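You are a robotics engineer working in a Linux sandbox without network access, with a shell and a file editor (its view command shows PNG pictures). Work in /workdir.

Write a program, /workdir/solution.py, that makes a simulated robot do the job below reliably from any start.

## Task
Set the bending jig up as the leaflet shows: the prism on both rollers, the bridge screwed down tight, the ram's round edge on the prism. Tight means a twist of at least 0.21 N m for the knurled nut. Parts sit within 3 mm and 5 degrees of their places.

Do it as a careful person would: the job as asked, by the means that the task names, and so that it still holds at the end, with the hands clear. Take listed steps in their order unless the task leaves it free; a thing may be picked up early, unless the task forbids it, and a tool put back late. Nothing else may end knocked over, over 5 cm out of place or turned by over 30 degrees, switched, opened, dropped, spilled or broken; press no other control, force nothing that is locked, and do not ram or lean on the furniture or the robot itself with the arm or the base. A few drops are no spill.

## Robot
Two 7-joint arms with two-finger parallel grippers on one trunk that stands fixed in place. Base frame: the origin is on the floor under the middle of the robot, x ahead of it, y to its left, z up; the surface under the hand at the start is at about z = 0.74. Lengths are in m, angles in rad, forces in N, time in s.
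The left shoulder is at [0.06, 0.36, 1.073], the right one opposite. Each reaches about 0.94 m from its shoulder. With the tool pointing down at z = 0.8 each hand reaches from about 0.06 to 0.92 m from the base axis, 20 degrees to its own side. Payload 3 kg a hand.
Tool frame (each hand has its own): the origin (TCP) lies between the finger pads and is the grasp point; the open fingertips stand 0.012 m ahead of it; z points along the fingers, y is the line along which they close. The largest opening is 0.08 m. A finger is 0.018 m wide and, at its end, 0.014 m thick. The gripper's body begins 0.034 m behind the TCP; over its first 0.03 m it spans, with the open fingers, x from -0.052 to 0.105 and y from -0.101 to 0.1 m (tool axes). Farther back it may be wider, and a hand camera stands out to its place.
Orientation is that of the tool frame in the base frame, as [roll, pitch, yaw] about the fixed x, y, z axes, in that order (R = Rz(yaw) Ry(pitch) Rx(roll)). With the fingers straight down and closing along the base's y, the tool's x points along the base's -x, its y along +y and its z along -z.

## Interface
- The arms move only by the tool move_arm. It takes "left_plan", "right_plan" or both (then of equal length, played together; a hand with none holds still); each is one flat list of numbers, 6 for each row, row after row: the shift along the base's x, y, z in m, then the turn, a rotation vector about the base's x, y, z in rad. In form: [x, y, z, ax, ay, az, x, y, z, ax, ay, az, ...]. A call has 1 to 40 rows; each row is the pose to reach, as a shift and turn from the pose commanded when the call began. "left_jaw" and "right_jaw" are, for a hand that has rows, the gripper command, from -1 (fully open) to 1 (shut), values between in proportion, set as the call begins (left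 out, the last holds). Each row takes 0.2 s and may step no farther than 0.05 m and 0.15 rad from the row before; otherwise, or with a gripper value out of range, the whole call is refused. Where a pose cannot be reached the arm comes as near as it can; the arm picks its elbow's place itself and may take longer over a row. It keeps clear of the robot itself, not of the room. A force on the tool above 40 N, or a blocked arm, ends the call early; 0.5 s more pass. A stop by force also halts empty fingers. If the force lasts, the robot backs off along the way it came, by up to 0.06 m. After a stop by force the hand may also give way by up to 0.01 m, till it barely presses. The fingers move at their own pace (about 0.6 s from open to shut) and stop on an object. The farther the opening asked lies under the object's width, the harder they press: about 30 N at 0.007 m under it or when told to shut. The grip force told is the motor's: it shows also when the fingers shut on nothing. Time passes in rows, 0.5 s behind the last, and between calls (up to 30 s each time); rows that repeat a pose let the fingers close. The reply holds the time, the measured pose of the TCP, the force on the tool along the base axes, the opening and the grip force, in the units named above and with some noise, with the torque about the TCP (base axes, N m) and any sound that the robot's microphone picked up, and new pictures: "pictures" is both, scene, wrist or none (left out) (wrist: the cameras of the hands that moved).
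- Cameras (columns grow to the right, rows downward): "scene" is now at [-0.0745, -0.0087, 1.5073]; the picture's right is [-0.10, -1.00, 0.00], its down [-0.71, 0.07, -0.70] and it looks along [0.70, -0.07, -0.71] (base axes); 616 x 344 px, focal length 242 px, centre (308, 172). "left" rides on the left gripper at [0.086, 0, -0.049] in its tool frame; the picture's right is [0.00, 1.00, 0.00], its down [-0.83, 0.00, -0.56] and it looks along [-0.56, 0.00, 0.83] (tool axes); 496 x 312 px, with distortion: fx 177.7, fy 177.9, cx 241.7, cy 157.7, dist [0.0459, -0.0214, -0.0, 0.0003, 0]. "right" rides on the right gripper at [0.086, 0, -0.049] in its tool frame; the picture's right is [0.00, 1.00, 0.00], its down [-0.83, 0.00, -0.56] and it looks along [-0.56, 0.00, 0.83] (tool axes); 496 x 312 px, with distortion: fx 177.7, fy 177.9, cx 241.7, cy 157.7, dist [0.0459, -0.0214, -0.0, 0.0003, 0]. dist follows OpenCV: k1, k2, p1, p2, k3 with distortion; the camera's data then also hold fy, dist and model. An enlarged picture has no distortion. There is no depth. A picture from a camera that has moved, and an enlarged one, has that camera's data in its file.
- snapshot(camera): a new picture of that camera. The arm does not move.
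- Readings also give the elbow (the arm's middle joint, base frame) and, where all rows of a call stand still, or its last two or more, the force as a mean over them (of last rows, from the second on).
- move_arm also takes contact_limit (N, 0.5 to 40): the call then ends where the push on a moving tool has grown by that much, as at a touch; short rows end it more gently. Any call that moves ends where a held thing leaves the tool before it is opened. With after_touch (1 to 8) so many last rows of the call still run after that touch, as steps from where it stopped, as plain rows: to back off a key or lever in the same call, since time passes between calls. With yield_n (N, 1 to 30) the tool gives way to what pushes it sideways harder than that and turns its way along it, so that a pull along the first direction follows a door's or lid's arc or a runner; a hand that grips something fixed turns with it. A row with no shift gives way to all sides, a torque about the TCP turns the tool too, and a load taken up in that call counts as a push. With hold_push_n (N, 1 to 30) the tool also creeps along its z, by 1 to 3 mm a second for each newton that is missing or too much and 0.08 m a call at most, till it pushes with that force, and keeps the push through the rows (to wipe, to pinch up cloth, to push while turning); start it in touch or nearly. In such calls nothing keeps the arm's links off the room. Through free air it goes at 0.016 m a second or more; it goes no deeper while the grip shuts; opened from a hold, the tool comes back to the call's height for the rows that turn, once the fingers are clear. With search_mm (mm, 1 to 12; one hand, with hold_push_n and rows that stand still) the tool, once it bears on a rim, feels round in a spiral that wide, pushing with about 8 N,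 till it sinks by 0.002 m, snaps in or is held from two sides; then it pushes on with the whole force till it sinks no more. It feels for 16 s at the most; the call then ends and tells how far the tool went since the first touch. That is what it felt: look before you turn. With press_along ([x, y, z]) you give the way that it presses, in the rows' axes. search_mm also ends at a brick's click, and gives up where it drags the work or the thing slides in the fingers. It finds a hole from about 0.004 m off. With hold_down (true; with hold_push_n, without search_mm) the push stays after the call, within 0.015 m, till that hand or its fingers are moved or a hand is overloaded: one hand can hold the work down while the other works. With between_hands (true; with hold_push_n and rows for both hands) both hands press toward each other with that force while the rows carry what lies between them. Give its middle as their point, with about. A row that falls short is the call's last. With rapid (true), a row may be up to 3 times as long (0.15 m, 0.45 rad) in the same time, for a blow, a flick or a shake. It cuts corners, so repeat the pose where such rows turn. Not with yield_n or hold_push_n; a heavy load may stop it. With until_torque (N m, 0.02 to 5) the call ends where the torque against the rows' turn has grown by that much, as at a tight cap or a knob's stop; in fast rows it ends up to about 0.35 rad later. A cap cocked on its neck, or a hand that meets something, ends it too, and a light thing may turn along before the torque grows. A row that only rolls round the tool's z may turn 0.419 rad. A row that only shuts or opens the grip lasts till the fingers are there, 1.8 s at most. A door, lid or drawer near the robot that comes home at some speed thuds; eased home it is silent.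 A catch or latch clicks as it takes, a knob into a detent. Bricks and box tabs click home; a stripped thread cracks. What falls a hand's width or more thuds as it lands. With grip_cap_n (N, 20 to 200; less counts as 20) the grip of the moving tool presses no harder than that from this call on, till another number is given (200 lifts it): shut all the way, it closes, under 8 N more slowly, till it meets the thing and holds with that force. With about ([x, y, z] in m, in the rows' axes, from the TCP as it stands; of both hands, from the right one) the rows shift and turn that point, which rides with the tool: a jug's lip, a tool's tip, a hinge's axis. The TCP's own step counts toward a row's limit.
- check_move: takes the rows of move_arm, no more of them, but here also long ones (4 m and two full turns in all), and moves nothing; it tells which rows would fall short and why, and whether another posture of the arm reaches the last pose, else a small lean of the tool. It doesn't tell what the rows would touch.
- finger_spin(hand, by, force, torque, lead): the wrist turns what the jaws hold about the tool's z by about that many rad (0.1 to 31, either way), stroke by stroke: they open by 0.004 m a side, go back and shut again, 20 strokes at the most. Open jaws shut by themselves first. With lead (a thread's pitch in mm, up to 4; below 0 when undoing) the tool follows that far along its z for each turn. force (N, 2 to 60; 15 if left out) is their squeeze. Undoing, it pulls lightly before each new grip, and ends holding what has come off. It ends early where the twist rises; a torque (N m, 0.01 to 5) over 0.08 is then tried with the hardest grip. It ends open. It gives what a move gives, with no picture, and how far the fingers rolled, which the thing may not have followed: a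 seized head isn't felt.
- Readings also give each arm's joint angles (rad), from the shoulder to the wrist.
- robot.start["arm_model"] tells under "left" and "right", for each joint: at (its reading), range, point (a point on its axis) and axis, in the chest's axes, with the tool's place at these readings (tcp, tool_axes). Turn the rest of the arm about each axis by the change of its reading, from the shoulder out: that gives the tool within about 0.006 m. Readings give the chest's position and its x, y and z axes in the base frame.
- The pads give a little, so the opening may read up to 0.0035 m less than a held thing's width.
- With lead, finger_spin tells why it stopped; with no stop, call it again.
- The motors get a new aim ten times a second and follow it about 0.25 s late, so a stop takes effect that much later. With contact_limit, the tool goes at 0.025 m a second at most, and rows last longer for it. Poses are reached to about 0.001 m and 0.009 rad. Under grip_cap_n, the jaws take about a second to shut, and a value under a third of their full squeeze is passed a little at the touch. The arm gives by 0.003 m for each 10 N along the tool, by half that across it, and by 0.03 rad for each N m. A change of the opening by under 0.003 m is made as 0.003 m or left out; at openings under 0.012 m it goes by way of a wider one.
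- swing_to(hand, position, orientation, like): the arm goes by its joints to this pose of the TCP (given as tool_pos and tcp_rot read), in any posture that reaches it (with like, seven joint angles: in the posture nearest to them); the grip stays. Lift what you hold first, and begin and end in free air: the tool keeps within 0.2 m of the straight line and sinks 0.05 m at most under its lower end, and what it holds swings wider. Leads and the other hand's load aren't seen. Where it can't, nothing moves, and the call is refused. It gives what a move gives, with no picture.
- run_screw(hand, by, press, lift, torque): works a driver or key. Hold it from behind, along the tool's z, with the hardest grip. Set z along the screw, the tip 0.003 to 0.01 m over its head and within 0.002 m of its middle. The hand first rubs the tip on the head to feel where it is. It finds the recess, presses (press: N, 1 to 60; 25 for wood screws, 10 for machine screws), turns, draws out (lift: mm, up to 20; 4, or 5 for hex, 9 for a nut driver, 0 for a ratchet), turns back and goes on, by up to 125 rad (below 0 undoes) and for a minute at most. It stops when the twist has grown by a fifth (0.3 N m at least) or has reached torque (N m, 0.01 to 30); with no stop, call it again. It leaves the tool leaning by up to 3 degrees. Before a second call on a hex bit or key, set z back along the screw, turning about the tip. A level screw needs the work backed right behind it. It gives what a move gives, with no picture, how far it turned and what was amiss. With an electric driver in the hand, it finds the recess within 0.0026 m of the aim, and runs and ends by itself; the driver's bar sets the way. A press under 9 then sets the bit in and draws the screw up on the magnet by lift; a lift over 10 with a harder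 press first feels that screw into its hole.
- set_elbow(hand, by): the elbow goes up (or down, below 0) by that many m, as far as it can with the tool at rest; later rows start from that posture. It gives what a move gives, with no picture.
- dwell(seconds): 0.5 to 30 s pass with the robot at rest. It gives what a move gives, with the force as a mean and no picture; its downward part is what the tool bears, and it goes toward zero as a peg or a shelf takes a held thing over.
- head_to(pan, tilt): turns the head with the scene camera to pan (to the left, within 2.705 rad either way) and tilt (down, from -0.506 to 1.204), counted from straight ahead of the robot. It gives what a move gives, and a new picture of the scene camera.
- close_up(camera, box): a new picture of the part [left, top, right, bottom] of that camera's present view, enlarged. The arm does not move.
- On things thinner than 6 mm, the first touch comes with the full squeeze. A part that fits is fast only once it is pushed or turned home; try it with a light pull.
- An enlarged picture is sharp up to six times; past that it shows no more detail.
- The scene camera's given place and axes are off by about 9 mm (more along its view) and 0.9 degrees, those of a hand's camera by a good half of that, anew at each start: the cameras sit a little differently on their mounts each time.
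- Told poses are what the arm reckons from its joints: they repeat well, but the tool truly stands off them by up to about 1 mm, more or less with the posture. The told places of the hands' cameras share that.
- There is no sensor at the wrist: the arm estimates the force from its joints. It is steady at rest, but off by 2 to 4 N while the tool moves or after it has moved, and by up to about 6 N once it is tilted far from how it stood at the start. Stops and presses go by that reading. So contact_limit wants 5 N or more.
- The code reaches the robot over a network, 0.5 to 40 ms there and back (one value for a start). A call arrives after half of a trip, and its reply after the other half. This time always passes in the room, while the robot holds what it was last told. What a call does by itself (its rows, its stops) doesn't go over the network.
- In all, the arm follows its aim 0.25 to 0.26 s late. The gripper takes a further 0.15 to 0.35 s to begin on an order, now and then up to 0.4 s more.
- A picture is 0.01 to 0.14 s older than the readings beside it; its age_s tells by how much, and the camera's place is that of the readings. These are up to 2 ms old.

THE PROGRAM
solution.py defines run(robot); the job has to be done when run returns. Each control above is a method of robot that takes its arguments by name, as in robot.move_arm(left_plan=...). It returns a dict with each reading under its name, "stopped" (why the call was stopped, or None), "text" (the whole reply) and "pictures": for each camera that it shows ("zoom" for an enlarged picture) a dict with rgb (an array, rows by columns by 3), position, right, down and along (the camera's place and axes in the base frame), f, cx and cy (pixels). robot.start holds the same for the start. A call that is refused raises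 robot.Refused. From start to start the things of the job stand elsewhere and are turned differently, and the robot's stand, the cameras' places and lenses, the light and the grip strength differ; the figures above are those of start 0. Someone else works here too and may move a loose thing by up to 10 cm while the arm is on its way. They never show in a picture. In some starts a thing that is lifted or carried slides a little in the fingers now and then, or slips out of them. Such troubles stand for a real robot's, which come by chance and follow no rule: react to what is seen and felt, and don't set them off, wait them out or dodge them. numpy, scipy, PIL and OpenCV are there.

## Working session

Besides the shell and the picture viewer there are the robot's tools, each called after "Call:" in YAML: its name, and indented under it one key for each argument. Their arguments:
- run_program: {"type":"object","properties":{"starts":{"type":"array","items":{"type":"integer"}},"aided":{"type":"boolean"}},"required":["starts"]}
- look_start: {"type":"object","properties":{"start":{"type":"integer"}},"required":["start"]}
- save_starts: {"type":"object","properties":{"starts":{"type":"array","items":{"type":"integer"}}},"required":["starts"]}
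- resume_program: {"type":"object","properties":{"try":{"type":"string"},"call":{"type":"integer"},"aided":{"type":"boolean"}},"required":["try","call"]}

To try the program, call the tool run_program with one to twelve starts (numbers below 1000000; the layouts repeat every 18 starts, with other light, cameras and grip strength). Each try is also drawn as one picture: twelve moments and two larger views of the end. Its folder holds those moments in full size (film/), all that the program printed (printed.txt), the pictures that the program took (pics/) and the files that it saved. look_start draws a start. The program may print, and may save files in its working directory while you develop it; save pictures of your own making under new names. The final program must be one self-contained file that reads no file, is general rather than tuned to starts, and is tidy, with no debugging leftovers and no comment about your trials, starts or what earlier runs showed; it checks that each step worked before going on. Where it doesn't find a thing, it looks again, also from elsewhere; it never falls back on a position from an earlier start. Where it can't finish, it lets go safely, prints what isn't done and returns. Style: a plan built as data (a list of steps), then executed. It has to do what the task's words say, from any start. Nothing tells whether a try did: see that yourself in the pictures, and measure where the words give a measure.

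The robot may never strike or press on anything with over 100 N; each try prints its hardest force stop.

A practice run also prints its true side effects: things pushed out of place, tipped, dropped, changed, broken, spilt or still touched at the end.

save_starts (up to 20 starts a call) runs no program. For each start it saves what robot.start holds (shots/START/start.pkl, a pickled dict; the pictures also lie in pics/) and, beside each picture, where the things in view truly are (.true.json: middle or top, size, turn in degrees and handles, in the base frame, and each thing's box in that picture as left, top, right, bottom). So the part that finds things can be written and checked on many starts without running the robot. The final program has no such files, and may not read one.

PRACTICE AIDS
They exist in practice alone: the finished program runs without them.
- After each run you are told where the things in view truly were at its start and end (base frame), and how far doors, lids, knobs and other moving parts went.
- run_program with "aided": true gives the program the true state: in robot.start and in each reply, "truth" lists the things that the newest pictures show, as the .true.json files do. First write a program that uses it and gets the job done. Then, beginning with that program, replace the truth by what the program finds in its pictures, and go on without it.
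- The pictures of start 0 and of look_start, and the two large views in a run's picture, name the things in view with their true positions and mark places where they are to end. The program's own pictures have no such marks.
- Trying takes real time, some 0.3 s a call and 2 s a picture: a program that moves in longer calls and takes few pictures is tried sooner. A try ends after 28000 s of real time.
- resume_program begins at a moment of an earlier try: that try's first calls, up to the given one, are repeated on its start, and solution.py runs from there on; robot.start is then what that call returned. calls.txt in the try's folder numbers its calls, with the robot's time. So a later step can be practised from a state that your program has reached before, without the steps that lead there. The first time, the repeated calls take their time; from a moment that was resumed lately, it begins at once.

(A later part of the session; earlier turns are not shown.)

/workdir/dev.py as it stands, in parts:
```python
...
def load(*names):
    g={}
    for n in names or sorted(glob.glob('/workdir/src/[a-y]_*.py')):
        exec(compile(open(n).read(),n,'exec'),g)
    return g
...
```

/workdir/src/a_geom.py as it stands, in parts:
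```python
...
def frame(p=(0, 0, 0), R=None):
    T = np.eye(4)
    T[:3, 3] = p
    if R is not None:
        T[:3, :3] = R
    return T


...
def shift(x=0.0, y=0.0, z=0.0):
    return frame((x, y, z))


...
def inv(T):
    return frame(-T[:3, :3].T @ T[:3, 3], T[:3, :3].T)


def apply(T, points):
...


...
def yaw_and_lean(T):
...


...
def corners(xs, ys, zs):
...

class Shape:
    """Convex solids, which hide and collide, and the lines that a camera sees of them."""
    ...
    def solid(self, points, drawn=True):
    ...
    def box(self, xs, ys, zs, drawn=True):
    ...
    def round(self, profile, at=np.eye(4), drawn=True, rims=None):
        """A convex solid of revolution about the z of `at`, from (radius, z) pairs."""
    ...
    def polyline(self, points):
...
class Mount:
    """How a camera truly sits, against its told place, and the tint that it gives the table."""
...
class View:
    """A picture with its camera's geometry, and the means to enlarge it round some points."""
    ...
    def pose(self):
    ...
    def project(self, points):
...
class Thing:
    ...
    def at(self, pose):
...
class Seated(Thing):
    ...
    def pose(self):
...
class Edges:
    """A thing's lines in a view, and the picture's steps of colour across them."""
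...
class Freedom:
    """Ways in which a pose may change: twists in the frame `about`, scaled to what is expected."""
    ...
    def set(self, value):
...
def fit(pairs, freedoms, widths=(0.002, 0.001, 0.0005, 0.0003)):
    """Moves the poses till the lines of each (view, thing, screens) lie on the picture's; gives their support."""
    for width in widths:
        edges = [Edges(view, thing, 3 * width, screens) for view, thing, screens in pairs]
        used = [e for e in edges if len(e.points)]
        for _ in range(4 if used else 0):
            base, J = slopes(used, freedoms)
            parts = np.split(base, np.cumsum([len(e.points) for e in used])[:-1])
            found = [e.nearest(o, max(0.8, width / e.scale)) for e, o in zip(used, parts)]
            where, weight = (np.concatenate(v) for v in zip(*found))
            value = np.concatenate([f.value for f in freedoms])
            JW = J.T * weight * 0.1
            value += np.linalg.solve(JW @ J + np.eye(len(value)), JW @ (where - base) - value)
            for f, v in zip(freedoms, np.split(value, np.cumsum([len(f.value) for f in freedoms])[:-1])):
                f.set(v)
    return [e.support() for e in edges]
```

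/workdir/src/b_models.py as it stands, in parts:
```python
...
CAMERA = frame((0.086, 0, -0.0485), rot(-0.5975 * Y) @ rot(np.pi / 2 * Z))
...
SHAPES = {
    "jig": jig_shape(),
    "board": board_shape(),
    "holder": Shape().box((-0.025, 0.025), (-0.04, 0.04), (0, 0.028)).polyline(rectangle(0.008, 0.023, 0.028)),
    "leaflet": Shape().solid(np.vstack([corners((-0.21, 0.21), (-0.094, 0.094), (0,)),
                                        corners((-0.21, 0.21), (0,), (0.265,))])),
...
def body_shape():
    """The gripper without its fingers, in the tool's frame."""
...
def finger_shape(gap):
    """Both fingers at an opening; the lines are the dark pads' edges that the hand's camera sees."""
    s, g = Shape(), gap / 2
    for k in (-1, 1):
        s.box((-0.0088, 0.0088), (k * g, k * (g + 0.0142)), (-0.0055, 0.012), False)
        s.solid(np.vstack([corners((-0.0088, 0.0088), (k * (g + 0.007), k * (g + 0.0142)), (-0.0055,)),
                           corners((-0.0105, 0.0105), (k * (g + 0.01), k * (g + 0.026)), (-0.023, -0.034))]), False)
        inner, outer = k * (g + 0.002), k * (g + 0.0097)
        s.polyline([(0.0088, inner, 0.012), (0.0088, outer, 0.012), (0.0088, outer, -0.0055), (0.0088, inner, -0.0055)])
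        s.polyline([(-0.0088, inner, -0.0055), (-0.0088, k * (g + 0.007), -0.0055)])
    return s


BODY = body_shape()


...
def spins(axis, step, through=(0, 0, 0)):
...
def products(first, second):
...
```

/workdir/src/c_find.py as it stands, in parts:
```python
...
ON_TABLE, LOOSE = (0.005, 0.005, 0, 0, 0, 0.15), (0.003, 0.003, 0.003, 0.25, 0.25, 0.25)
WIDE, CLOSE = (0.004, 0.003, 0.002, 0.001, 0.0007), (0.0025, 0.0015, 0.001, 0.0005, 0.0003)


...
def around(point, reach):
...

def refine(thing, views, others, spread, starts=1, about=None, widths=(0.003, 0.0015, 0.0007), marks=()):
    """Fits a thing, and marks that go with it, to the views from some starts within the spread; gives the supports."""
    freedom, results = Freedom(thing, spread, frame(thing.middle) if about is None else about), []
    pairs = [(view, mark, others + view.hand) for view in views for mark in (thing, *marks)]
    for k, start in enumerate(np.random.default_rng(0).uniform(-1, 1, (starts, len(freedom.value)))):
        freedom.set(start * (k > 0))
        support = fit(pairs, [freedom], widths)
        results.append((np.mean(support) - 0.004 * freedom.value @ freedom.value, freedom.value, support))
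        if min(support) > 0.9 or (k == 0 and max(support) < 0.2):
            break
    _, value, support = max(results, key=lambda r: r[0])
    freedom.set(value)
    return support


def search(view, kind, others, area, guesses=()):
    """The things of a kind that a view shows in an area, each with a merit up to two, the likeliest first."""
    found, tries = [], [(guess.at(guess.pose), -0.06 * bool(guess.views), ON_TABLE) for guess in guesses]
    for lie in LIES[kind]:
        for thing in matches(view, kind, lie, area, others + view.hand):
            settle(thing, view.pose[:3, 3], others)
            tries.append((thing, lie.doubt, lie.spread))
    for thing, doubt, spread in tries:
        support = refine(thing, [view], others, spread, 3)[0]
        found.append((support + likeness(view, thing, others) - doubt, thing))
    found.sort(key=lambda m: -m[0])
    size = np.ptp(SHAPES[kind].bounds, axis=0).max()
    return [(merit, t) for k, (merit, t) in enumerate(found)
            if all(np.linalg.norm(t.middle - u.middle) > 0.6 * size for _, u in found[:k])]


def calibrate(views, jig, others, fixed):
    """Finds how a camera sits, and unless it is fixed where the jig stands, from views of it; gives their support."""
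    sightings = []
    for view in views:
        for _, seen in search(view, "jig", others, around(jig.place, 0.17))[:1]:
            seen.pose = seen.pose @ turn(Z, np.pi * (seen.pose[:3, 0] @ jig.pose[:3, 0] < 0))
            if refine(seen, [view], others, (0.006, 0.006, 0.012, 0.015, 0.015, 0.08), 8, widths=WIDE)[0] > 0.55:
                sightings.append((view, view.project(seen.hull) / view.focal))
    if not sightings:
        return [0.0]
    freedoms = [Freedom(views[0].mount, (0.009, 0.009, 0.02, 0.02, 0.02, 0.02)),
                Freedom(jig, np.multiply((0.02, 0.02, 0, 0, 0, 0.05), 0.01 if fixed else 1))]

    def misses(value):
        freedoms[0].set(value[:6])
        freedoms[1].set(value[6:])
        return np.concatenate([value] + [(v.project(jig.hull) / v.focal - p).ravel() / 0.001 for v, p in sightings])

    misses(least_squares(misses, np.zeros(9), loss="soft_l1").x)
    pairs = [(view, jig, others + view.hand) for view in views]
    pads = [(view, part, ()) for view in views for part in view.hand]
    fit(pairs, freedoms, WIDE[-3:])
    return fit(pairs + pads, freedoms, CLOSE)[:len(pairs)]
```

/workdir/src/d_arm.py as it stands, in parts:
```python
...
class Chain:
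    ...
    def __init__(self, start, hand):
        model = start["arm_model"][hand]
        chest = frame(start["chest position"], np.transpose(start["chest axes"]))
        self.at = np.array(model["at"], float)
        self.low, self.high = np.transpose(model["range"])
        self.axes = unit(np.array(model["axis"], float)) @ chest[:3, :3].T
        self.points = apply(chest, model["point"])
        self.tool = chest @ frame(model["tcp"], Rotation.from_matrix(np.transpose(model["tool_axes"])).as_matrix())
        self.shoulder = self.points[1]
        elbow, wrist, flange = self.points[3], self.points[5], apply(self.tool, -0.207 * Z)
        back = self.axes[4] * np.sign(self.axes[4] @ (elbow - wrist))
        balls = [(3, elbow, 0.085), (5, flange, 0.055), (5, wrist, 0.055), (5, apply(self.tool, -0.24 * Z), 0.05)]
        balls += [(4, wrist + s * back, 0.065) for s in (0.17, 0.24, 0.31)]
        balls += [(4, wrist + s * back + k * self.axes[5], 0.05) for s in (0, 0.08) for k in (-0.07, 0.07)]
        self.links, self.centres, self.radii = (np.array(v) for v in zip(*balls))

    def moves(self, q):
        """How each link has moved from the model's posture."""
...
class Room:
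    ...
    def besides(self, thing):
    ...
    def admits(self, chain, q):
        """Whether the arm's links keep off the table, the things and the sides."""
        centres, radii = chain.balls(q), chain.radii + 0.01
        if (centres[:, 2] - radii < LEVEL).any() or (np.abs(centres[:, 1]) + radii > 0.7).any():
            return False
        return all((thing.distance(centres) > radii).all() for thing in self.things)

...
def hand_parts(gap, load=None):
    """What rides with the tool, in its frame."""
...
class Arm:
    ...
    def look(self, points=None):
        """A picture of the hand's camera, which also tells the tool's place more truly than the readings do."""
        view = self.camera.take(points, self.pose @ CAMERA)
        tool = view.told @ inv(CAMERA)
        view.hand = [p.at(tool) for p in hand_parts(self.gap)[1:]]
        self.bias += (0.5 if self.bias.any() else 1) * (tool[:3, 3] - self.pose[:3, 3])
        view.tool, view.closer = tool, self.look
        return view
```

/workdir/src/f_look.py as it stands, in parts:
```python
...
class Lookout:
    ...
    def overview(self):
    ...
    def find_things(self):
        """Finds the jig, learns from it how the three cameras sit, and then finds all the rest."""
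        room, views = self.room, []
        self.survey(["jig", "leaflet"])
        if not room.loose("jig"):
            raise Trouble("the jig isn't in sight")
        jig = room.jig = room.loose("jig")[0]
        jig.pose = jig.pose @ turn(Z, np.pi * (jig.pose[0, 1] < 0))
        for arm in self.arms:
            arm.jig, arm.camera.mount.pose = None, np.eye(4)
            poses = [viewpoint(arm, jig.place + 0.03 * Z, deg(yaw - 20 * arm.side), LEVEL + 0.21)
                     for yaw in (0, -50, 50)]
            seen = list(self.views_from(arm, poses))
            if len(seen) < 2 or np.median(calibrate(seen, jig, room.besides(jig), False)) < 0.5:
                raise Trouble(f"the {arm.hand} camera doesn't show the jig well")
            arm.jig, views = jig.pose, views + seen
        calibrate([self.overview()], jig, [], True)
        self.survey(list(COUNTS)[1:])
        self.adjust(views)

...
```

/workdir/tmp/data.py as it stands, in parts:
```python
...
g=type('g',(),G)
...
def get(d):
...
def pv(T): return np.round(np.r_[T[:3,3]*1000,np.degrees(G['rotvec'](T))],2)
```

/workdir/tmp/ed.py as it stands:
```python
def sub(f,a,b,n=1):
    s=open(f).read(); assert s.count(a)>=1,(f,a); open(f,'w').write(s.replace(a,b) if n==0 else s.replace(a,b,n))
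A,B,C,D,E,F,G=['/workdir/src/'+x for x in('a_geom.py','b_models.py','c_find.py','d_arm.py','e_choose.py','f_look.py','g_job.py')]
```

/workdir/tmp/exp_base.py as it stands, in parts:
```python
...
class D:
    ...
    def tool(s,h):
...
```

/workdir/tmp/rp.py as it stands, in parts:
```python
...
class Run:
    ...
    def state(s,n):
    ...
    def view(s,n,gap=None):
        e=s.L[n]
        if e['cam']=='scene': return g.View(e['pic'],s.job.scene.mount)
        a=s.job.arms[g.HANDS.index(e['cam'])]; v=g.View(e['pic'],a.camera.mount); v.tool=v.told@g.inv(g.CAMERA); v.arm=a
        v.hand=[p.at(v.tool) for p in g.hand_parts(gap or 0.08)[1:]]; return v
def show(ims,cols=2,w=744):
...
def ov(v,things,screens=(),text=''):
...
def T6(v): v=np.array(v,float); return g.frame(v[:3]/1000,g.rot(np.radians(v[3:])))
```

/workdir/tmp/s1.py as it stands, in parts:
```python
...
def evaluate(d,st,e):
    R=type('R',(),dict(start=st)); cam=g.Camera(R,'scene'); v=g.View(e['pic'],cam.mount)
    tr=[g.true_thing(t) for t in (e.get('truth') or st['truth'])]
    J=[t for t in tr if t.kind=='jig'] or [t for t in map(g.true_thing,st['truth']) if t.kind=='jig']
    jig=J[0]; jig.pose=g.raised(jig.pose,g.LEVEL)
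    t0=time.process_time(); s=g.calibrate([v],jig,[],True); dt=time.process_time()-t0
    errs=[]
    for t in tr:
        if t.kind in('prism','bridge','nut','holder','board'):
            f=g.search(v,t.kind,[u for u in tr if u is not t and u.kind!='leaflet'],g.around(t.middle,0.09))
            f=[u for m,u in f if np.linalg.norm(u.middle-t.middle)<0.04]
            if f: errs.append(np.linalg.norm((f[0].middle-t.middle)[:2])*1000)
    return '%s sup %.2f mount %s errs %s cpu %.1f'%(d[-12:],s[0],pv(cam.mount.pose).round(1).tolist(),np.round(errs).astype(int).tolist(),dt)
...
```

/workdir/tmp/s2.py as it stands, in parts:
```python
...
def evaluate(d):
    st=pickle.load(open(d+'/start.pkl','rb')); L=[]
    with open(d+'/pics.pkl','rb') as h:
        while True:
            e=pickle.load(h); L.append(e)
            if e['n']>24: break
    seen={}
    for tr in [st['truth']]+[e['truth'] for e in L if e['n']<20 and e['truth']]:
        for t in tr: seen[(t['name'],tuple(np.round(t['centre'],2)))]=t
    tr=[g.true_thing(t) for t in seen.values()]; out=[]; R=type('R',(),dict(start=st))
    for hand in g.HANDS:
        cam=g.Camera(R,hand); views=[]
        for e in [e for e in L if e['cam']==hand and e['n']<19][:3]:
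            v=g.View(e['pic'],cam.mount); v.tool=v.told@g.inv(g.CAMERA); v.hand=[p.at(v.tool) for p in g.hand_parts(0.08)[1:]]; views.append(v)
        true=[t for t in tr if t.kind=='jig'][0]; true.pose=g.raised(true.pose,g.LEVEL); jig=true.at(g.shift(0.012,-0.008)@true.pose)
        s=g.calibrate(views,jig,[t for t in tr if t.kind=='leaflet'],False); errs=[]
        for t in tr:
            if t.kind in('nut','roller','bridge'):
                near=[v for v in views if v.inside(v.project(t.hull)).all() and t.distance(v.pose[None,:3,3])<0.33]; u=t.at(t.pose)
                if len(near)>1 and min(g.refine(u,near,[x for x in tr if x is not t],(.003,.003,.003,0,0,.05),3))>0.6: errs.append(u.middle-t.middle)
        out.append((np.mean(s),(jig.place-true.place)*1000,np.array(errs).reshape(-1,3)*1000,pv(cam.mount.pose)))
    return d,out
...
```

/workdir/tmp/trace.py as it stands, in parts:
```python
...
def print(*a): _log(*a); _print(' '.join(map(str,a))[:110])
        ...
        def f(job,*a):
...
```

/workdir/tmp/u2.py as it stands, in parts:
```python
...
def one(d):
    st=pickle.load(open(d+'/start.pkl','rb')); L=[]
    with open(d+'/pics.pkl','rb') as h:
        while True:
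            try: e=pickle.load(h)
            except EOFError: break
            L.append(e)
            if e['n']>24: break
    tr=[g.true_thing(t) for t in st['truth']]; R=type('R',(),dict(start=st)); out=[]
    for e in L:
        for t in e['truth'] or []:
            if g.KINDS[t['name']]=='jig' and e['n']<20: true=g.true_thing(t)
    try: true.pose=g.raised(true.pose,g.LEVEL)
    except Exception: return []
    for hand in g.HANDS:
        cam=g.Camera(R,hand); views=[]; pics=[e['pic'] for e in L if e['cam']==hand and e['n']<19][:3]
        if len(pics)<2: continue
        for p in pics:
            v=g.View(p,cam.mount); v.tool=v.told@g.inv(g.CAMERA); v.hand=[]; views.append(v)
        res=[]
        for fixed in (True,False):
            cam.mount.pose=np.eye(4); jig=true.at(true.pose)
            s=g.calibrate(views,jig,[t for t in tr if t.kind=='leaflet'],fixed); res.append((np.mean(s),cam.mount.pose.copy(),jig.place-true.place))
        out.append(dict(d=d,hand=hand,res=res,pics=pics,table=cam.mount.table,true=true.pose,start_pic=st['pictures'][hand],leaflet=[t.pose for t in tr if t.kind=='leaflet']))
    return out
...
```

View /workdir/tmp/m.png

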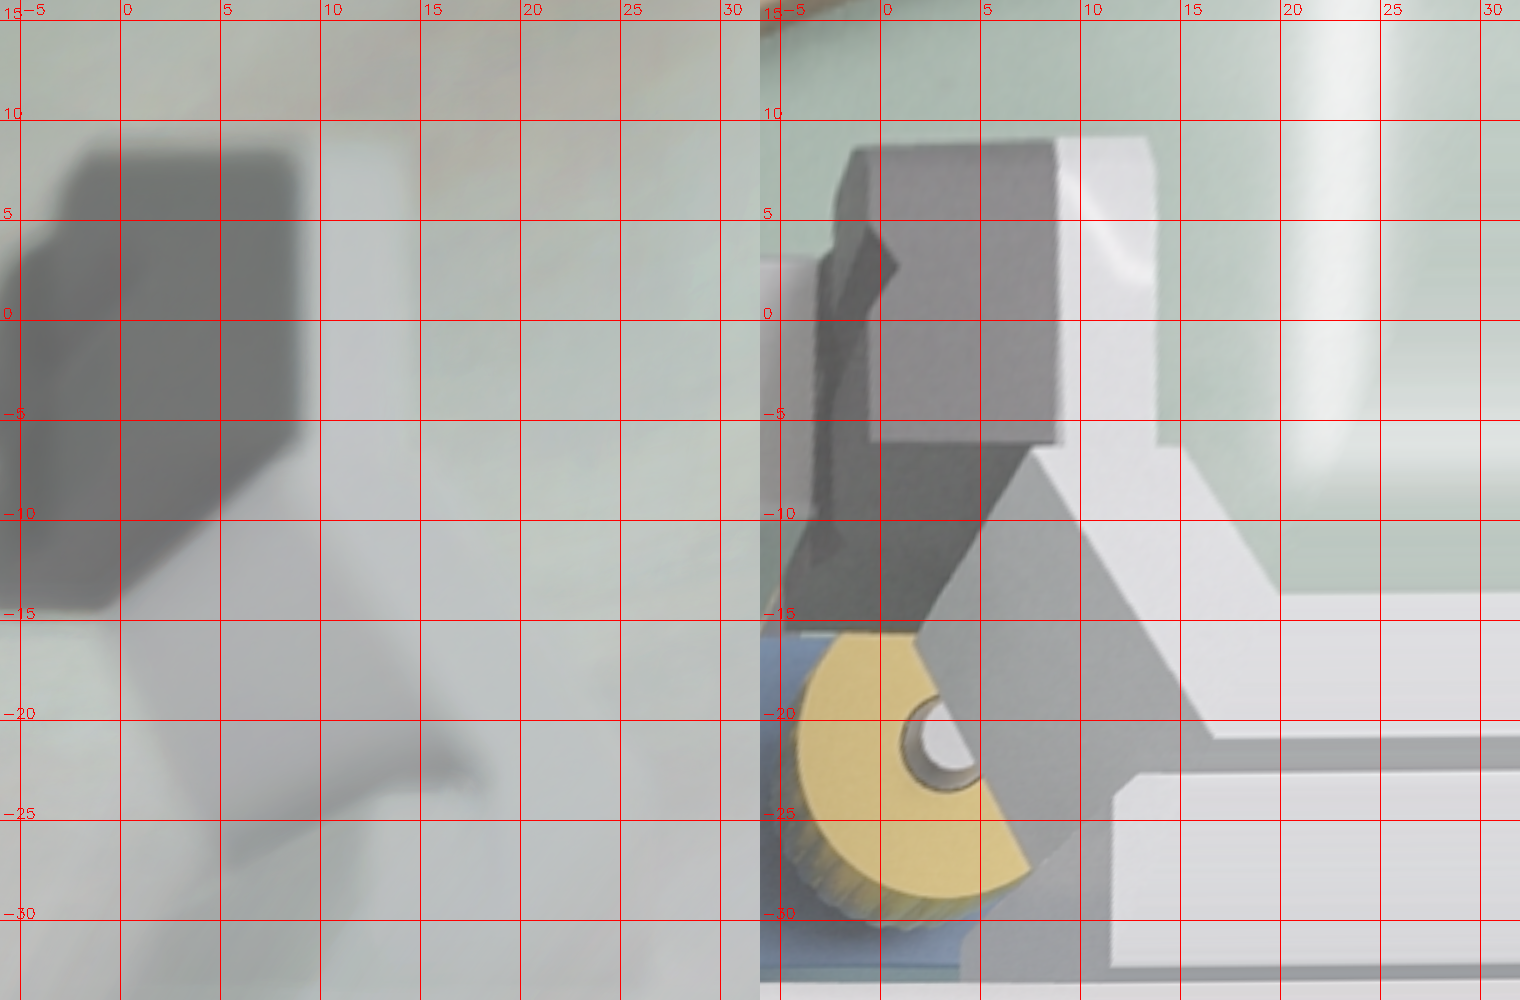

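```bash
cd /workdir/tmp; cp -r ../src ../tmp/src020; cat > e.py <<'E'
from ed import *
sub(B,'''        s.box((-0.0088, 0.0088), (k * g, k * (g + 0.0142)), (-0.0055, 0.012), False)
        s.solid(np.vstack([corners((-0.0088, 0.0088), (k * (g + 0.007), k * (g + 0.0142)), (-0.0055,)),
                           corners((-0.0105, 0.0105), (k * (g + 0.01), k * (g + 0.026)), (-0.023, -0.034))]), False)
        inner, outer = k * (g + 0.002), k * (g + 0.0097)
        s.polyline([(0.0088, inner, 0.012), (0.0088, outer, 0.012), (0.0088, outer, -0.0055), (0.0088, inner, -0.0055)])
        s.polyline([(-0.0088, inner, -0.0055), (-0.0088, k * (g + 0.007), -0.0055)])
    return s


BODY = body_shape()
''','''        inner, root, outer = k * (g + np.array([0.0005, 0.008, 0.0089]))
        s.box((-0.0088, 0.0088), (k * g, k * (g + 0.0142)), (-0.006, 0.012), False)
        s.solid(np.vstack([corners((-0.0088, 0.0088), (root, k * (g + 0.0142)), (-0.006,)),
                           corners((-0.0105, 0.0105), (k * (g + 0.01), k * (g + 0.026)), (-0.023, -0.034))]), False)
        s.polyline([(0.0088, inner, 0.0087), (0.0088, outer, 0.0087), (0.0088, outer, -0.006)])
        s.polyline([(x, y, -0.0061) for x, y in ((0.0088, inner), (0.0088, root), (-0.0088, root), (-0.0088, inner))])
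    return s


BODY = body_shape()
PALM = Shape().box((-0.016, 0.016), (-0.095, 0.095), (-0.05, -0.034), False)
''')
sub(A,'''    return [e.support() for e in edges]
''','''    return [e.support() for e in edges]


def best_fit(pairs, freedom, starts, widths, least=0.0):
    """The best of some fits from within a freedom's spread; it gives up if the first has less support than `least`."""
    results = []
    for k, start in enumerate(np.random.default_rng(0).uniform(-1, 1, (starts, len(freedom.value)))):
        freedom.set(start * (k > 0))
        support = fit(pairs, [freedom], widths)
        results.append((np.mean(support) - 0.004 * freedom.value @ freedom.value, freedom.value, support))
        if min(support) > 0.9 or (k == 0 and max(support) < least):
            break
    _, value, support = max(results, key=lambda r: r[0])
    freedom.set(value)
    return support
''')
s=open(C).read()
a=s.index('def refine('); b=s.index('def search(')
s=s[:a]+'''def refine(thing, views, others, spread, starts=1, about=None, widths=MIDDLING, marks=(), least=0.2):
    """Fits a thing, and marks that go with it, to the views from some starts within the spread; gives the supports."""
    pairs = [(view, mark, others + view.hand) for view in views for mark in (thing, *marks)]
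    freedom = Freedom(thing, spread, frame(thing.middle) if about is None else about)
    return best_fit(pairs, freedom, starts, widths, least)


'''+s[b:]
a=s.index('def calibrate(')
s=s[:a]+'''def calibrate(views, jig, others):
    """Finds how a camera sits; a hand's goes by its pads, and also tells where the jig stands. Gives the supports."""
    mount, pads, sightings = views[0].mount, [(view, part, ()) for view in views for part in view.hand[:1]], []
    freedoms = [Freedom(mount, (0.009, 0.009, 0.02, 0.02, 0.02, 0.02))]
    if pads:
        best_fit(pads, Freedom(mount, (0.008, 0.008, 0.014, 0, 0, 0.01)), 30, WIDE)
        freedoms = [Freedom(mount, (0.0006, 0.0006, 0.0006, 0.012, 0.012, 0.012), inv(CAMERA)),
                    Freedom(jig, (0.02, 0.02, 0, 0, 0, 0.05))]
    for view in views:
        for _, seen in search(view, "jig", others, around(jig.place, 0.17))[:1]:
            seen.pose = aligned("jig", seen.pose, jig.pose)
            if refine(seen, [view], others, (0.006, 0.006, 0.012, 0.015, 0.015, 0.08), 8, widths=WIDE)[0] > 0.55:
                sightings.append((view, view.project(seen.hull) / view.focal))
    if not sightings:
        return [0.0]

    def misses(value):
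        for freedom, part in zip(freedoms, np.split(value, [6])):
            freedom.set(part)
        return np.concatenate([value] + [(v.project(jig.hull) / v.focal - p).ravel() / 0.001 for v, p in sightings])

    misses(least_squares(misses, np.concatenate([f.value for f in freedoms]), loss="soft_l1").x)
    return fit([(view, jig, others + view.hand) for view in views] + 4 * pads, freedoms, CLOSE)[:len(views)]
'''
s=s.replace('''WIDE, CLOSE = (0.004, 0.003, 0.002, 0.001, 0.0007), (0.0025, 0.0015, 0.001, 0.0005, 0.0003)
''','''WIDE, MIDDLING = (0.004, 0.003, 0.002, 0.001, 0.0007), (0.003, 0.0015, 0.0007)
CLOSE = (0.0025, 0.0015, 0.001, 0.0005, 0.0003)
''')
open(C,'w').write(s)
s=open(B).read()
s+='''

TURNS = {"nut": spins(Z, 1), "roller": products(spins(Z, 180), spins(Y, 1, (0, 0, 0.005)))}


def aligned(kind, pose, like):
    """Of the poses in which a thing looks the same, the one that is turned least from another."""
    poses = pose @ TURNS.get(kind, spins(Z, 180))
    return poses[np.argmax((poses[:, :3, :3] * like[:3, :3]).sum(axis=(1, 2)))]
'''
open(B,'w').write(s)
sub(D,"view.hand = [p.at(tool) for p in hand_parts(self.gap)[1:]]","view.hand = [Thing(\"fingers\", shape, tool) for shape in (finger_shape(round(self.gap, 4)), PALM)]")
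sub(D,'''        self.links, self.centres, self.radii = (np.array(v) for v in zip(*balls))
''','''        self.links, self.centres, self.radii = (np.array(v) for v in zip(*balls))
        self.sideways = max(0.7, (np.abs(self.centres[:, 1]) + self.radii).max() + 0.04)
''')
sub(D,"(np.abs(centres[:, 1]) + radii > 0.7).any()","(np.abs(centres[:, 1]) + radii > chain.sideways).any()")
sub(F,'calibrate(seen, jig, room.besides(jig), False)','calibrate(seen, jig, room.besides(jig))')
sub(F,'calibrate([self.overview()], jig, [], True)','calibrate([self.overview()], jig, [])')
sub('rp.py','v.hand=[p.at(v.tool) for p in g.hand_parts(gap or 0.08)[1:]]',"v.hand=[g.Thing('fingers',s,v.tool) for s in (g.finger_shape(gap or 0.08),g.PALM)]")
sub('s2.py','v.hand=[p.at(v.tool) for p in g.hand_parts(0.08)[1:]]',"v.hand=[g.Thing('fingers',s,v.tool) for s in (g.finger_shape(0.08),g.PALM)]")
sub('s2.py',"t.kind=='leaflet'],False)","t.kind=='leaflet'])")
sub('s1.py',"jig,[],True)","jig,[])")
E
python3 e.py; python3 - <<'E'
import pickle,numpy as np
st=pickle.load(open('/workdir/runs/020_start8/start.pkl','rb'))
print(st['arm_model']['left']['at'],st['left_joint angles'],st['left_tool_pos'],st['arm_model']['left']['tcp'])
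E
OMP_NUM_THREADS=1 python3 s2.py 1
```

```text
[-0.86691, -0.27384, 0.0171, 2.59164, 0.00611, 0.82432, -0.85416] [-0.867, -0.274, 0.017, 2.592, 0.007, 0.824, -0.853] [0.3372, 0.6752, 0.9921] [0.337, 0.6753, -0.0809]
sup 0.778 jig rms [0.79 0.74 0.  ] max [2.3 2.1 0. ] parts rms [0.52 0.51 0.48] max [1.5 1.6 1.5] mount sd [2.76 2.72 5.89 0.26 0.22 0.3 ]
s/017_start1 0.78 [-0.6 -1. ] [0.0, 7.1, -2.0, -0.2, 0.0, -0.3] | 0.80 [ 0.1 -0. ] [1.2, -0.8, 1.0, 0.2, 0.2, -0.0] |
s/017_start9 0.80 [-0.7  0.2] [1.1, -1.0, 1.9, 0.1, -0.2, -0.1] | 0.72 [ 0.2 -0.3] [-0.2, 1.1, -0.0, 0.3, 0.0, -0.3] |
s/018_start0 0.82 [ 0.4 -0.8] [-2.5, -3.7, 2.8, 0.6, -0.1, -0.1] | 0.81 [-0.2 -0.1] [3.8, 5.5, 1.0, -0.4, -0.2, 0.3] |
s/018_start2 0.77 [ 0.1 -0.4] [-2.0, -0.2, -8.1, 0.4, 0.1, -0.4] | 0.78 [1.5 0.2] [-4.0, 4.2, -5.6, 0.5, -0.2, 0.7] |
s/018_start6 0.77 [-0.6 -1.2] [-3.2, -2.3, -2.8, -0.3, -0.2, -0.4] | 0.81 [0.5 0.9] [-0.8, -0.9, 7.7, -0.1, -0.1, 0.3] |
s/018_start7 0.78 [1.  0.4] [-4.1, -1.0, -12.7, -0.1, -0.2, 0.1] | 0.79 [ 0.1 -0.5] [0.0, 5.2, 0.2, 0.5, 0.1, 0.0] |
/019_start11 0.76 [-0.1 -1.2] [-2.0, -1.4, -6.5, -0.0, -0.2, -0.2] | 0.81 [0.6 0.6] [-6.2, -3.6, -0.5, 0.7, 0.2, -0.2] |
/019_start12 0.78 [-0.2  1.1] [3.2, 3.0, 3.5, 0.1, 0.1, 0.4] | 0.82 [-0.1  0.1] [-2.9, 4.8, -5.0, 0.2, -0.2, 0.1] |
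/019_start13 0.78 [0.6 0.7] [0.6, 4.8, -6.4, 0.4, 0.2, -0.2] | 0.80 [-0.9  0.7] [-0.8, 2.5, 12.4, -0.0, 0.5, -0.0] |
/019_start14 0.80 [-0.5  0.1] [1.0, 4.5, -6.8, 0.2, -0.2, 0.3] | 0.78 [ 0.8 -0.2] [2.1, 3.4, 5.3, 0.5, 0.0, -0.4] |
/019_start15 0.74 [ 0.8 -0.8] [2.5, 4.3, -1.1, 0.1, 0.0, 0.2] | 0.76 [-0.2  0.7] [0.9, -0.2, 2.3, -0.2, -0.2, -0.2] |
s/019_start4 0.79 [-0.6  0.6] [4.6, -1.0, 4.4, -0.1, -0.2, 0.1] | 0.78 [-0.6 -0.8] [-0.4, 1.8, 8.5, -0.1, -0.1, 0.0] |
s/019_start5 0.66 [ 2.3 -0.8] [2.3, 1.9, -10.4, 0.4, -0.4, 0.5] | 0.77 [-0.6 -0.5] [-3.6, 1.7, 9.3, 0.5, -0.2, -0.2] |
s/019_start6 0.75 [-0.7 -1.3] [-3.2, -2.3, -2.8, -0.3, -0.2, -0.4] | 0.82 [0.5 1. ] [-0.9, -0.9, 7.7, -0.1, -0.1, 0.3] |
/020_start10 0.76 [-1.6 -0.6] [-0.8, 1.4, 2.8, 0.4, -0.1, -0.2] | 0.82 [ 0.3 -0.1] [-1.4, 2.0, -6.4, 0.5, 0.0, 0.4] |
/020_start12 0.78 [-0.2  1.1] [3.2, 3.0, 3.4, 0.1, 0.1, 0.4] | 0.82 [-0.   0.1] [-3.0, 4.8, -5.0, 0.2, -0.1, 0.1] |
/020_start15 0.73 [ 0.7 -0.9] [2.5, 4.3, -1.1, 0.0, -0.0, 0.2] | 0.76 [-0.3  0.6] [0.7, -0.1, 2.2, -0.1, -0.2, -0.2] |
/020_start16 0.82 [0.3 0.6] [3.5, 0.2, -0.1, 0.2, -0.3, 0.2] | 0.78 [-0.5 -0.1] [1.3, 6.4, -6.4, -0.2, 0.5, 0.2] |
/020_start17 0.81 [0.6 0.7] [-1.9, 2.5, 0.2, 0.4, -0.2, -0.2] | 0.74 [-0.   0.1] [5.1, 2.9, -5.0, 0.2, 0.3, -0.0] |
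/020_start19 0.78 [-0.4 -0.3] [1.7, 2.8, 3.4, -0.2, -0.4, 0.0] | 0.80 [ 1.  -0.5] [3.2, 0.4, 0.5, 0.2, 0.2, -0.1] |
/020_start20 0.78 [ 0.6 -1.4] [3.8, 6.3, -9.2, 0.1, 0.3, 0.3] | 0.72 [-1.4  2.1] [-2.8, 3.4, 2.4, 0.2, 0.1, -0.1] |
/020_start25 0.76 [-0.1  0. ] [1.0, 4.8, 4.5, 0.2, -0.1, -0.5] | 0.82 [ 0.6 -0.3] [-4.7, 6.4, 4.3, 0.1, 0.2, -0.3] |
/020_start27 0.76 [ 0.4 -0.5] [2.3, -1.0, -7.8, 0.4, 0.0, -0.1] | 0.75 [0.  0.2] [4.1, 0.8, -6.6, 0.4, 0.3, 0.7] |
s/020_start3 0.78 [ 1.2 -0.1] [0.4, 4.9, 6.8, 0.5, -0.1, -0.2] | 0.83 [-1.3  0.9] [-3.6, 2.3, 6.7, 0.4, -0.5, -0.3] |
s/020_start5 0.67 [ 2.2 -1. ] [2.4, 1.9, -10.4, 0.3, -0.4, 0.6] | 0.80 [-0.6 -0.5] [-3.6, 1.7, 9.3, 0.5, -0.1, -0.2] |
```

```bash
cd /workdir/tmp; cat > u4.py <<'E'
from rp import *
C=pickle.load(open('cal.pkl','rb')); ims=[]
for name,hand in (('020_start5','left'),('020_start20','right'),('020_start10','left'),('020_start16','left')):
    o=[o for o in C if o['d'].endswith(name) and o['hand']==hand][0]
    m=g.Mount(); m.table=o['table']; views=[]
    for p in o['pics']:
        v=g.View(p,m); v.tool=v.told@g.inv(g.CAMERA); v.hand=[g.Thing('fingers',s,v.tool) for s in (g.finger_shape(0.08),g.PALM)]; views.append(v)
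    jig=g.Thing('jig',g.SHAPES['jig'],o['true']); s=g.calibrate(views,jig,[])
    print(name,hand,np.round(s,2),pv(m.pose),'pads',[round(g.Edges(v,v.hand[0],.001).support(),2) for v in views],[p.get('age_s') for p in o['pics']])
    for v in views:
        j=jig.at(o['true']); s=g.refine(j,[v],[],(.005,.005,.005,.01,.01,.02),8,j.pose@g.shift(z=.06),g.CLOSE); print('   ',np.round(s,2),pv(g.inv(o['true']@g.shift(z=.06))@j.pose@g.shift(z=.06)),np.round(v.tool[:3,3],3),np.degrees(g.yaw_and_lean(v.tool)[0]).round())
        if name=='020_start5': ims.append(ov(v,[jig,v.hand[0]]))
show(ims)
E
python3 u4.py; sed -n 1,8p ../runs/020_start5/trace.txt | cut -c1-200
```

```text
020_start5 left [0.68 0.67 0.66] [  2.43   1.89 -10.39   0.36  -0.41   0.57] pads [0.94, 0.97, 0.97] [0.017, 0.04, 0.047]
    [0.76] [ 1.36  2.59  1.19 -0.01 -0.19  0.4 ] [0.728 0.014 0.95 ] -20.0
    [0.76] [ 2.75  2.11  1.1   0.04 -0.12  0.36] [0.77  0.055 0.95 ] -70.0
    [0.81] [ 0.68  0.42 -0.61  0.05 -0.16  0.34] [ 0.695 -0.068  0.95 ] 30.0
020_start20 right [0.71 0.71 0.76] [-2.85  3.36  2.35  0.2   0.08 -0.11] pads [0.86, 0.93, 0.91] [0.036, 0.042, 0.037]
    [0.72] [-1.74 -0.91 -0.15  0.01  0.05 -0.16] [0.593 0.016 0.95 ] 20.0
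    [0.7] [-2.05 -1.36 -0.58  0.02  0.06 -0.02] [0.598 0.074 0.949] -30.0
    [0.77] [-2.52 -1.36  0.21 -0.02  0.08 -0.13] [ 0.635 -0.026  0.95 ] 70.0
020_start10 left [0.75 0.78 0.77] [-0.78  1.41  2.85  0.38 -0.08 -0.16] pads [0.91, 0.98, 0.93] [0.037, 0.041, 0.033]
    [0.73] [ 0.79 -1.32 -0.76  0.01  0.01  0.03] [0.618 0.007 0.949] -20.0
    [0.79] [ 1.04 -1.58 -0.47  0.01 -0.03  0.09] [0.66  0.048 0.951] -70.0
    [0.79] [ 0.24 -0.97 -0.6   0.03  0.02 -0.12] [ 0.625 -0.052  0.95 ] 30.0
020_start16 left [0.79 0.84 0.83] [ 3.49  0.25 -0.1   0.19 -0.29  0.25] pads [0.9, 0.95, 0.95] [0.028, 0.051, 0.029]
    [0.8] [-0.63  0.38 -0.38  0.05 -0.05  0.01] [0.63  0.081 0.949] -20.0
    [0.83] [ 0.38  0.6  -0.83  0.09 -0.03  0.  ] [0.672 0.121 0.95 ] -70.0
    [0.81] [-0.68  0.04  0.05  0.06 -0.02 -0.04] [0.635 0.022 0.95 ] 30.0
   0    0 ===== find the things
   3    6 survey 
      jig [793.5, -11.0, 810.0] yaw 89 tilt 0 err [35.5, -1.0, 0.0] tilt 0
      leaflet [1089.3, -25.5, 872.5] yaw 87 tilt 0  
   9   18 calibrate [0.73 0.78 0.75] mount [-0.7, 4.5, -8.4, 1.2, -0.1, 0.5] jig jig [758.7, -12.8, 810.0] yaw -89 tilt 0 err [0.7, -2.8, 0.0] tilt 0 
  16   40 calibrate [0.77 0.77 0.85] mount [-3.6, 0.5, 8.6, 0.3, -0.2, -0.2] jig jig [757.3, -10.6, 810.0] yaw -90 tilt 0 err [-0.7, -0.6, 0.0] tilt 0 
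  18   51 calibrate [0.88] mount [0.4, 3.0, 5.0, -1.0, 0.1, -0.6] jig jig [757.3, -10.6, 810.0] yaw -90 tilt 0 err [-0.7, -0.6, 0.0] tilt 0 
  24   51 survey 
```

View /workdir/tmp/m.png

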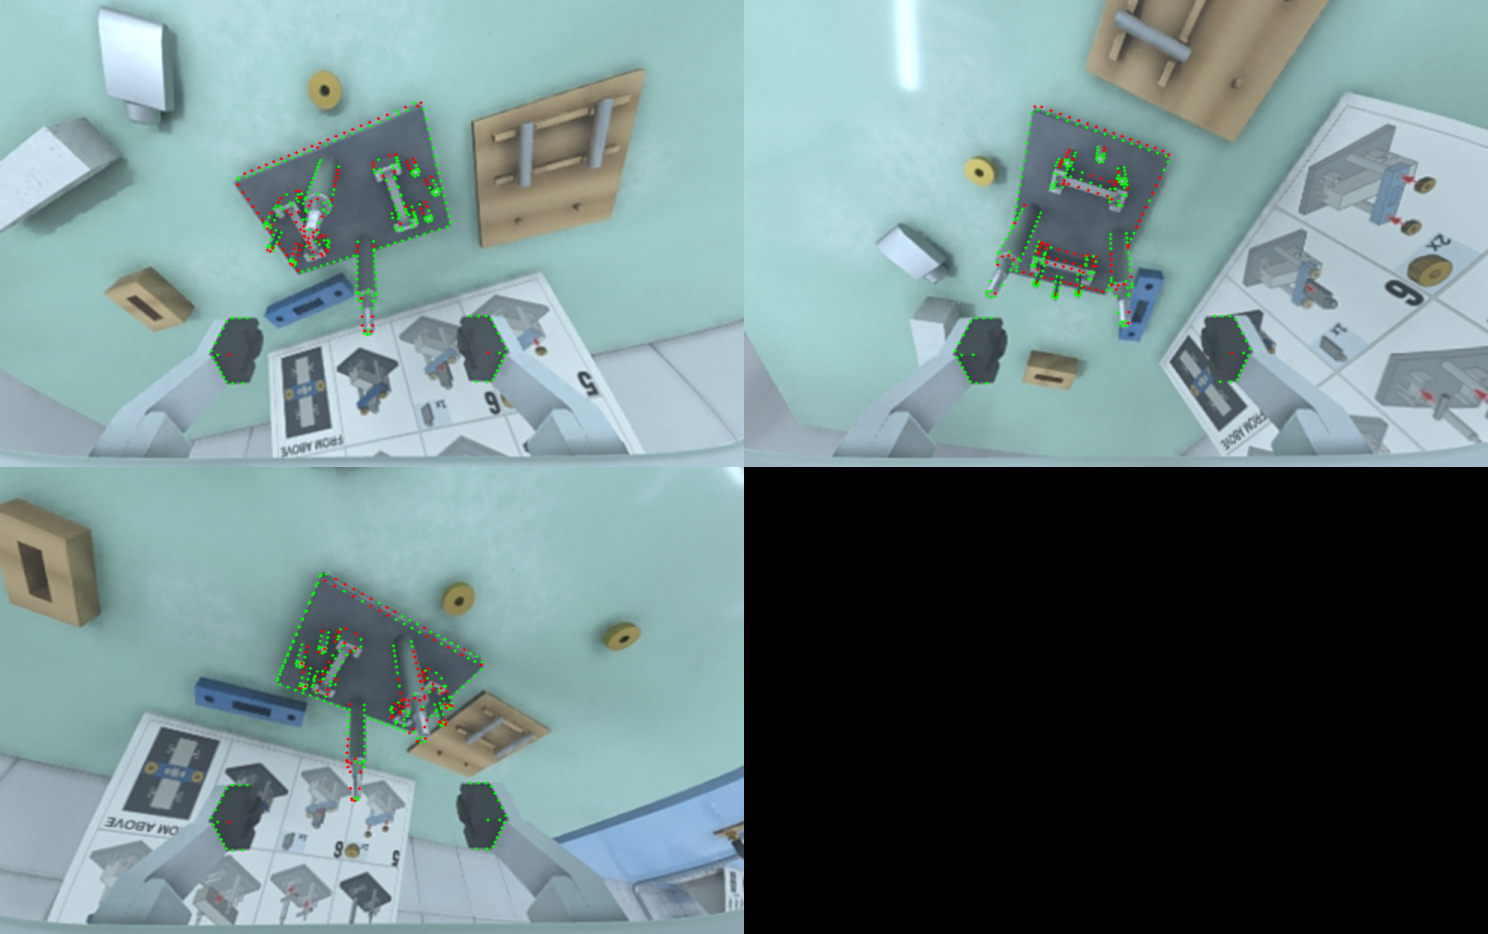

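```bash
cd /workdir/tmp; cat > u5.py <<'E'
from rp import *
import re
C=pickle.load(open('cal.pkl','rb'))
GAP=dict(roller=.0086,prism=.0399,bridge=.0317,nut=.0272,ram=.0439)
def one(d):
    R=Run(os.path.basename(d)); R.state(40); old={a.hand:a.camera.mount.pose for a in R.job.arms}; new={}
    for o in C:
        if o['d']==d:
            m=g.Mount(); m.table=o['table']; views=[]
            for p in o['pics']:
                v=g.View(p,m); v.tool=v.told@g.inv(g.CAMERA); v.hand=[g.Thing('fingers',s,v.tool) for s in (g.finger_shape(0.08),g.PALM)]; views.append(v)
            g.calibrate(views,g.Thing('jig',g.SHAPES['jig'],o['true']),[]); new[o['hand']]=m.pose
    kind=None; out=[]
    for l in open(d+'/trace.txt'):
        m=re.search(r'===== \w+ (?:the|a) (?:right |left )?(\w+)',l)
        if m: kind=m.group(1)
        m=re.match(r' *(\d+) +\d+  measure_load \[[\d.]+\] (\[.*?\])',l)
        if m and kind in GAP and int(m.group(1)) in R.L:
            v=R.view(int(m.group(1)),GAP[kind]); row=[]
            for mount in (old,new):
                v.mount.pose=mount[v.arm.hand]; t=g.Thing(kind,g.SHAPES[kind],v.tool@T6(eval(m.group(2))))
                s=g.refine(t,[v],[],(.003,.003,.003,.02,.1,.02),4,v.tool,g.CLOSE)[0]
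                pad=g.Thing('fingers',v.hand[0].shape,v.tool); g.refine(pad,[v],[t],(0,.002,.002,0,0,0),3,v.tool,g.CLOSE)
                row+=[g.apply(g.inv(v.tool),t.middle)[1]*1000,s,*(g.apply(g.inv(v.tool),pad.place)[1:]*1000)]
            out.append((d[-8:],v.arm.hand,kind,row))
    return out
if __name__=='__main__':
    from multiprocessing import Pool
    with Pool(2) as p: res=[o for r in p.map(one,sorted({o['d'] for o in C if '/020_' in o['d']})) for o in r]
    for k in GAP:
        a=np.array([r[3] for r in res if r[2]==k]); print(k,len(a),'rms',np.sqrt((a**2).mean(axis=0)).round(2),'mean',a.mean(axis=0).round(2),'max',np.abs(a).max(axis=0).round(1))
    print([(r[0],r[1][0],np.round(r[3],1)[[0,4,6]].tolist()) for r in res if r[2]=='nut'])
E
OMP_NUM_THREADS=1 python3 u5.py
```

```text
roller 23 rms [0.8  0.99 0.   0.   0.04 0.99 0.   0.  ] mean [-0.21  0.99  0.   -0.    0.01  0.99  0.   -0.  ] max [2.7 1.  0.  0.  0.1 1.  0.  0. ]
prism 12 rms [0.19 0.92 0.   0.   0.16 0.91 0.   0.  ] mean [ 0.04  0.92  0.   -0.   -0.    0.91  0.   -0.  ] max [0.4 1.  0.  0.  0.3 1.  0.  0. ]
bridge 11 rms [0.07 0.89 0.   0.   0.07 0.89 0.   0.  ] mean [-0.01  0.89 -0.   -0.   -0.01  0.89 -0.   -0.  ] max [0.1 1.  0.  0.  0.1 1.  0.  0. ]
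nut 23 rms [0.8  0.96 0.   0.   0.06 0.97 0.   0.  ] mean [-0.24  0.96  0.    0.   -0.02  0.97  0.    0.  ] max [2.7 1.  0.  0.  0.1 1.  0.  0. ]
ram 13 rms [0.14 0.89 0.   0.   0.12 0.89 0.   0.  ] mean [-0.    0.89 -0.   -0.   -0.01  0.89 -0.   -0.  ] max [0.4 0.9 0.  0.  0.4 0.9 0.  0. ]
[('_start10', 'l', [0.1, 0.0, 0.0]), ('_start10', 'l', [0.0, -0.0, -0.0]), ('_start12', 'l', [-0.1, -0.1, 0.0]), ('_start12', 'l', [-0.1, -0.1, -0.0]), ('_start15', 'r', [-0.0, -0.1, 0.0]), ('_start15', 'l', [-0.0, -0.0, -0.0]), ('_start16', 'l', [-0.1, -0.0, 0.0]), ('_start16', 'l', [-0.0, 0.0, 0.0]), ('_start17', 'l', [0.1, 0.1, 0.0]), ('_start17', 'l', [0.1, -0.0, 0.0]), ('_start19', 'l', [-0.1, -0.1, 0.0]), ('_start19', 'l', [-0.1, -0.1, 0.0]), ('_start20', 'r', [0.0, 0.0, 0.0]), ('_start20', 'l', [0.1, 0.1, 0.0]), ('_start25', 'r', [0.1, -0.0, 0.0]), ('_start25', 'l', [0.1, -0.0, 0.0]), ('_start27', 'l', [-0.0, -0.0, 0.0]), ('_start27', 'l', [0.0, 0.0, -0.0]), ('0_start3', 'l', [0.1, -0.0, 0.0]), ('0_start3', 'r', [-0.1, -0.1, -0.0]), ('0_start5', 'l', [-2.7, -0.0, 0.0]), ('0_start5', 'r', [-0.0, 0.0, 0.0]), ('0_start5', 'l', [-2.6, 0.0, 0.0])]
```

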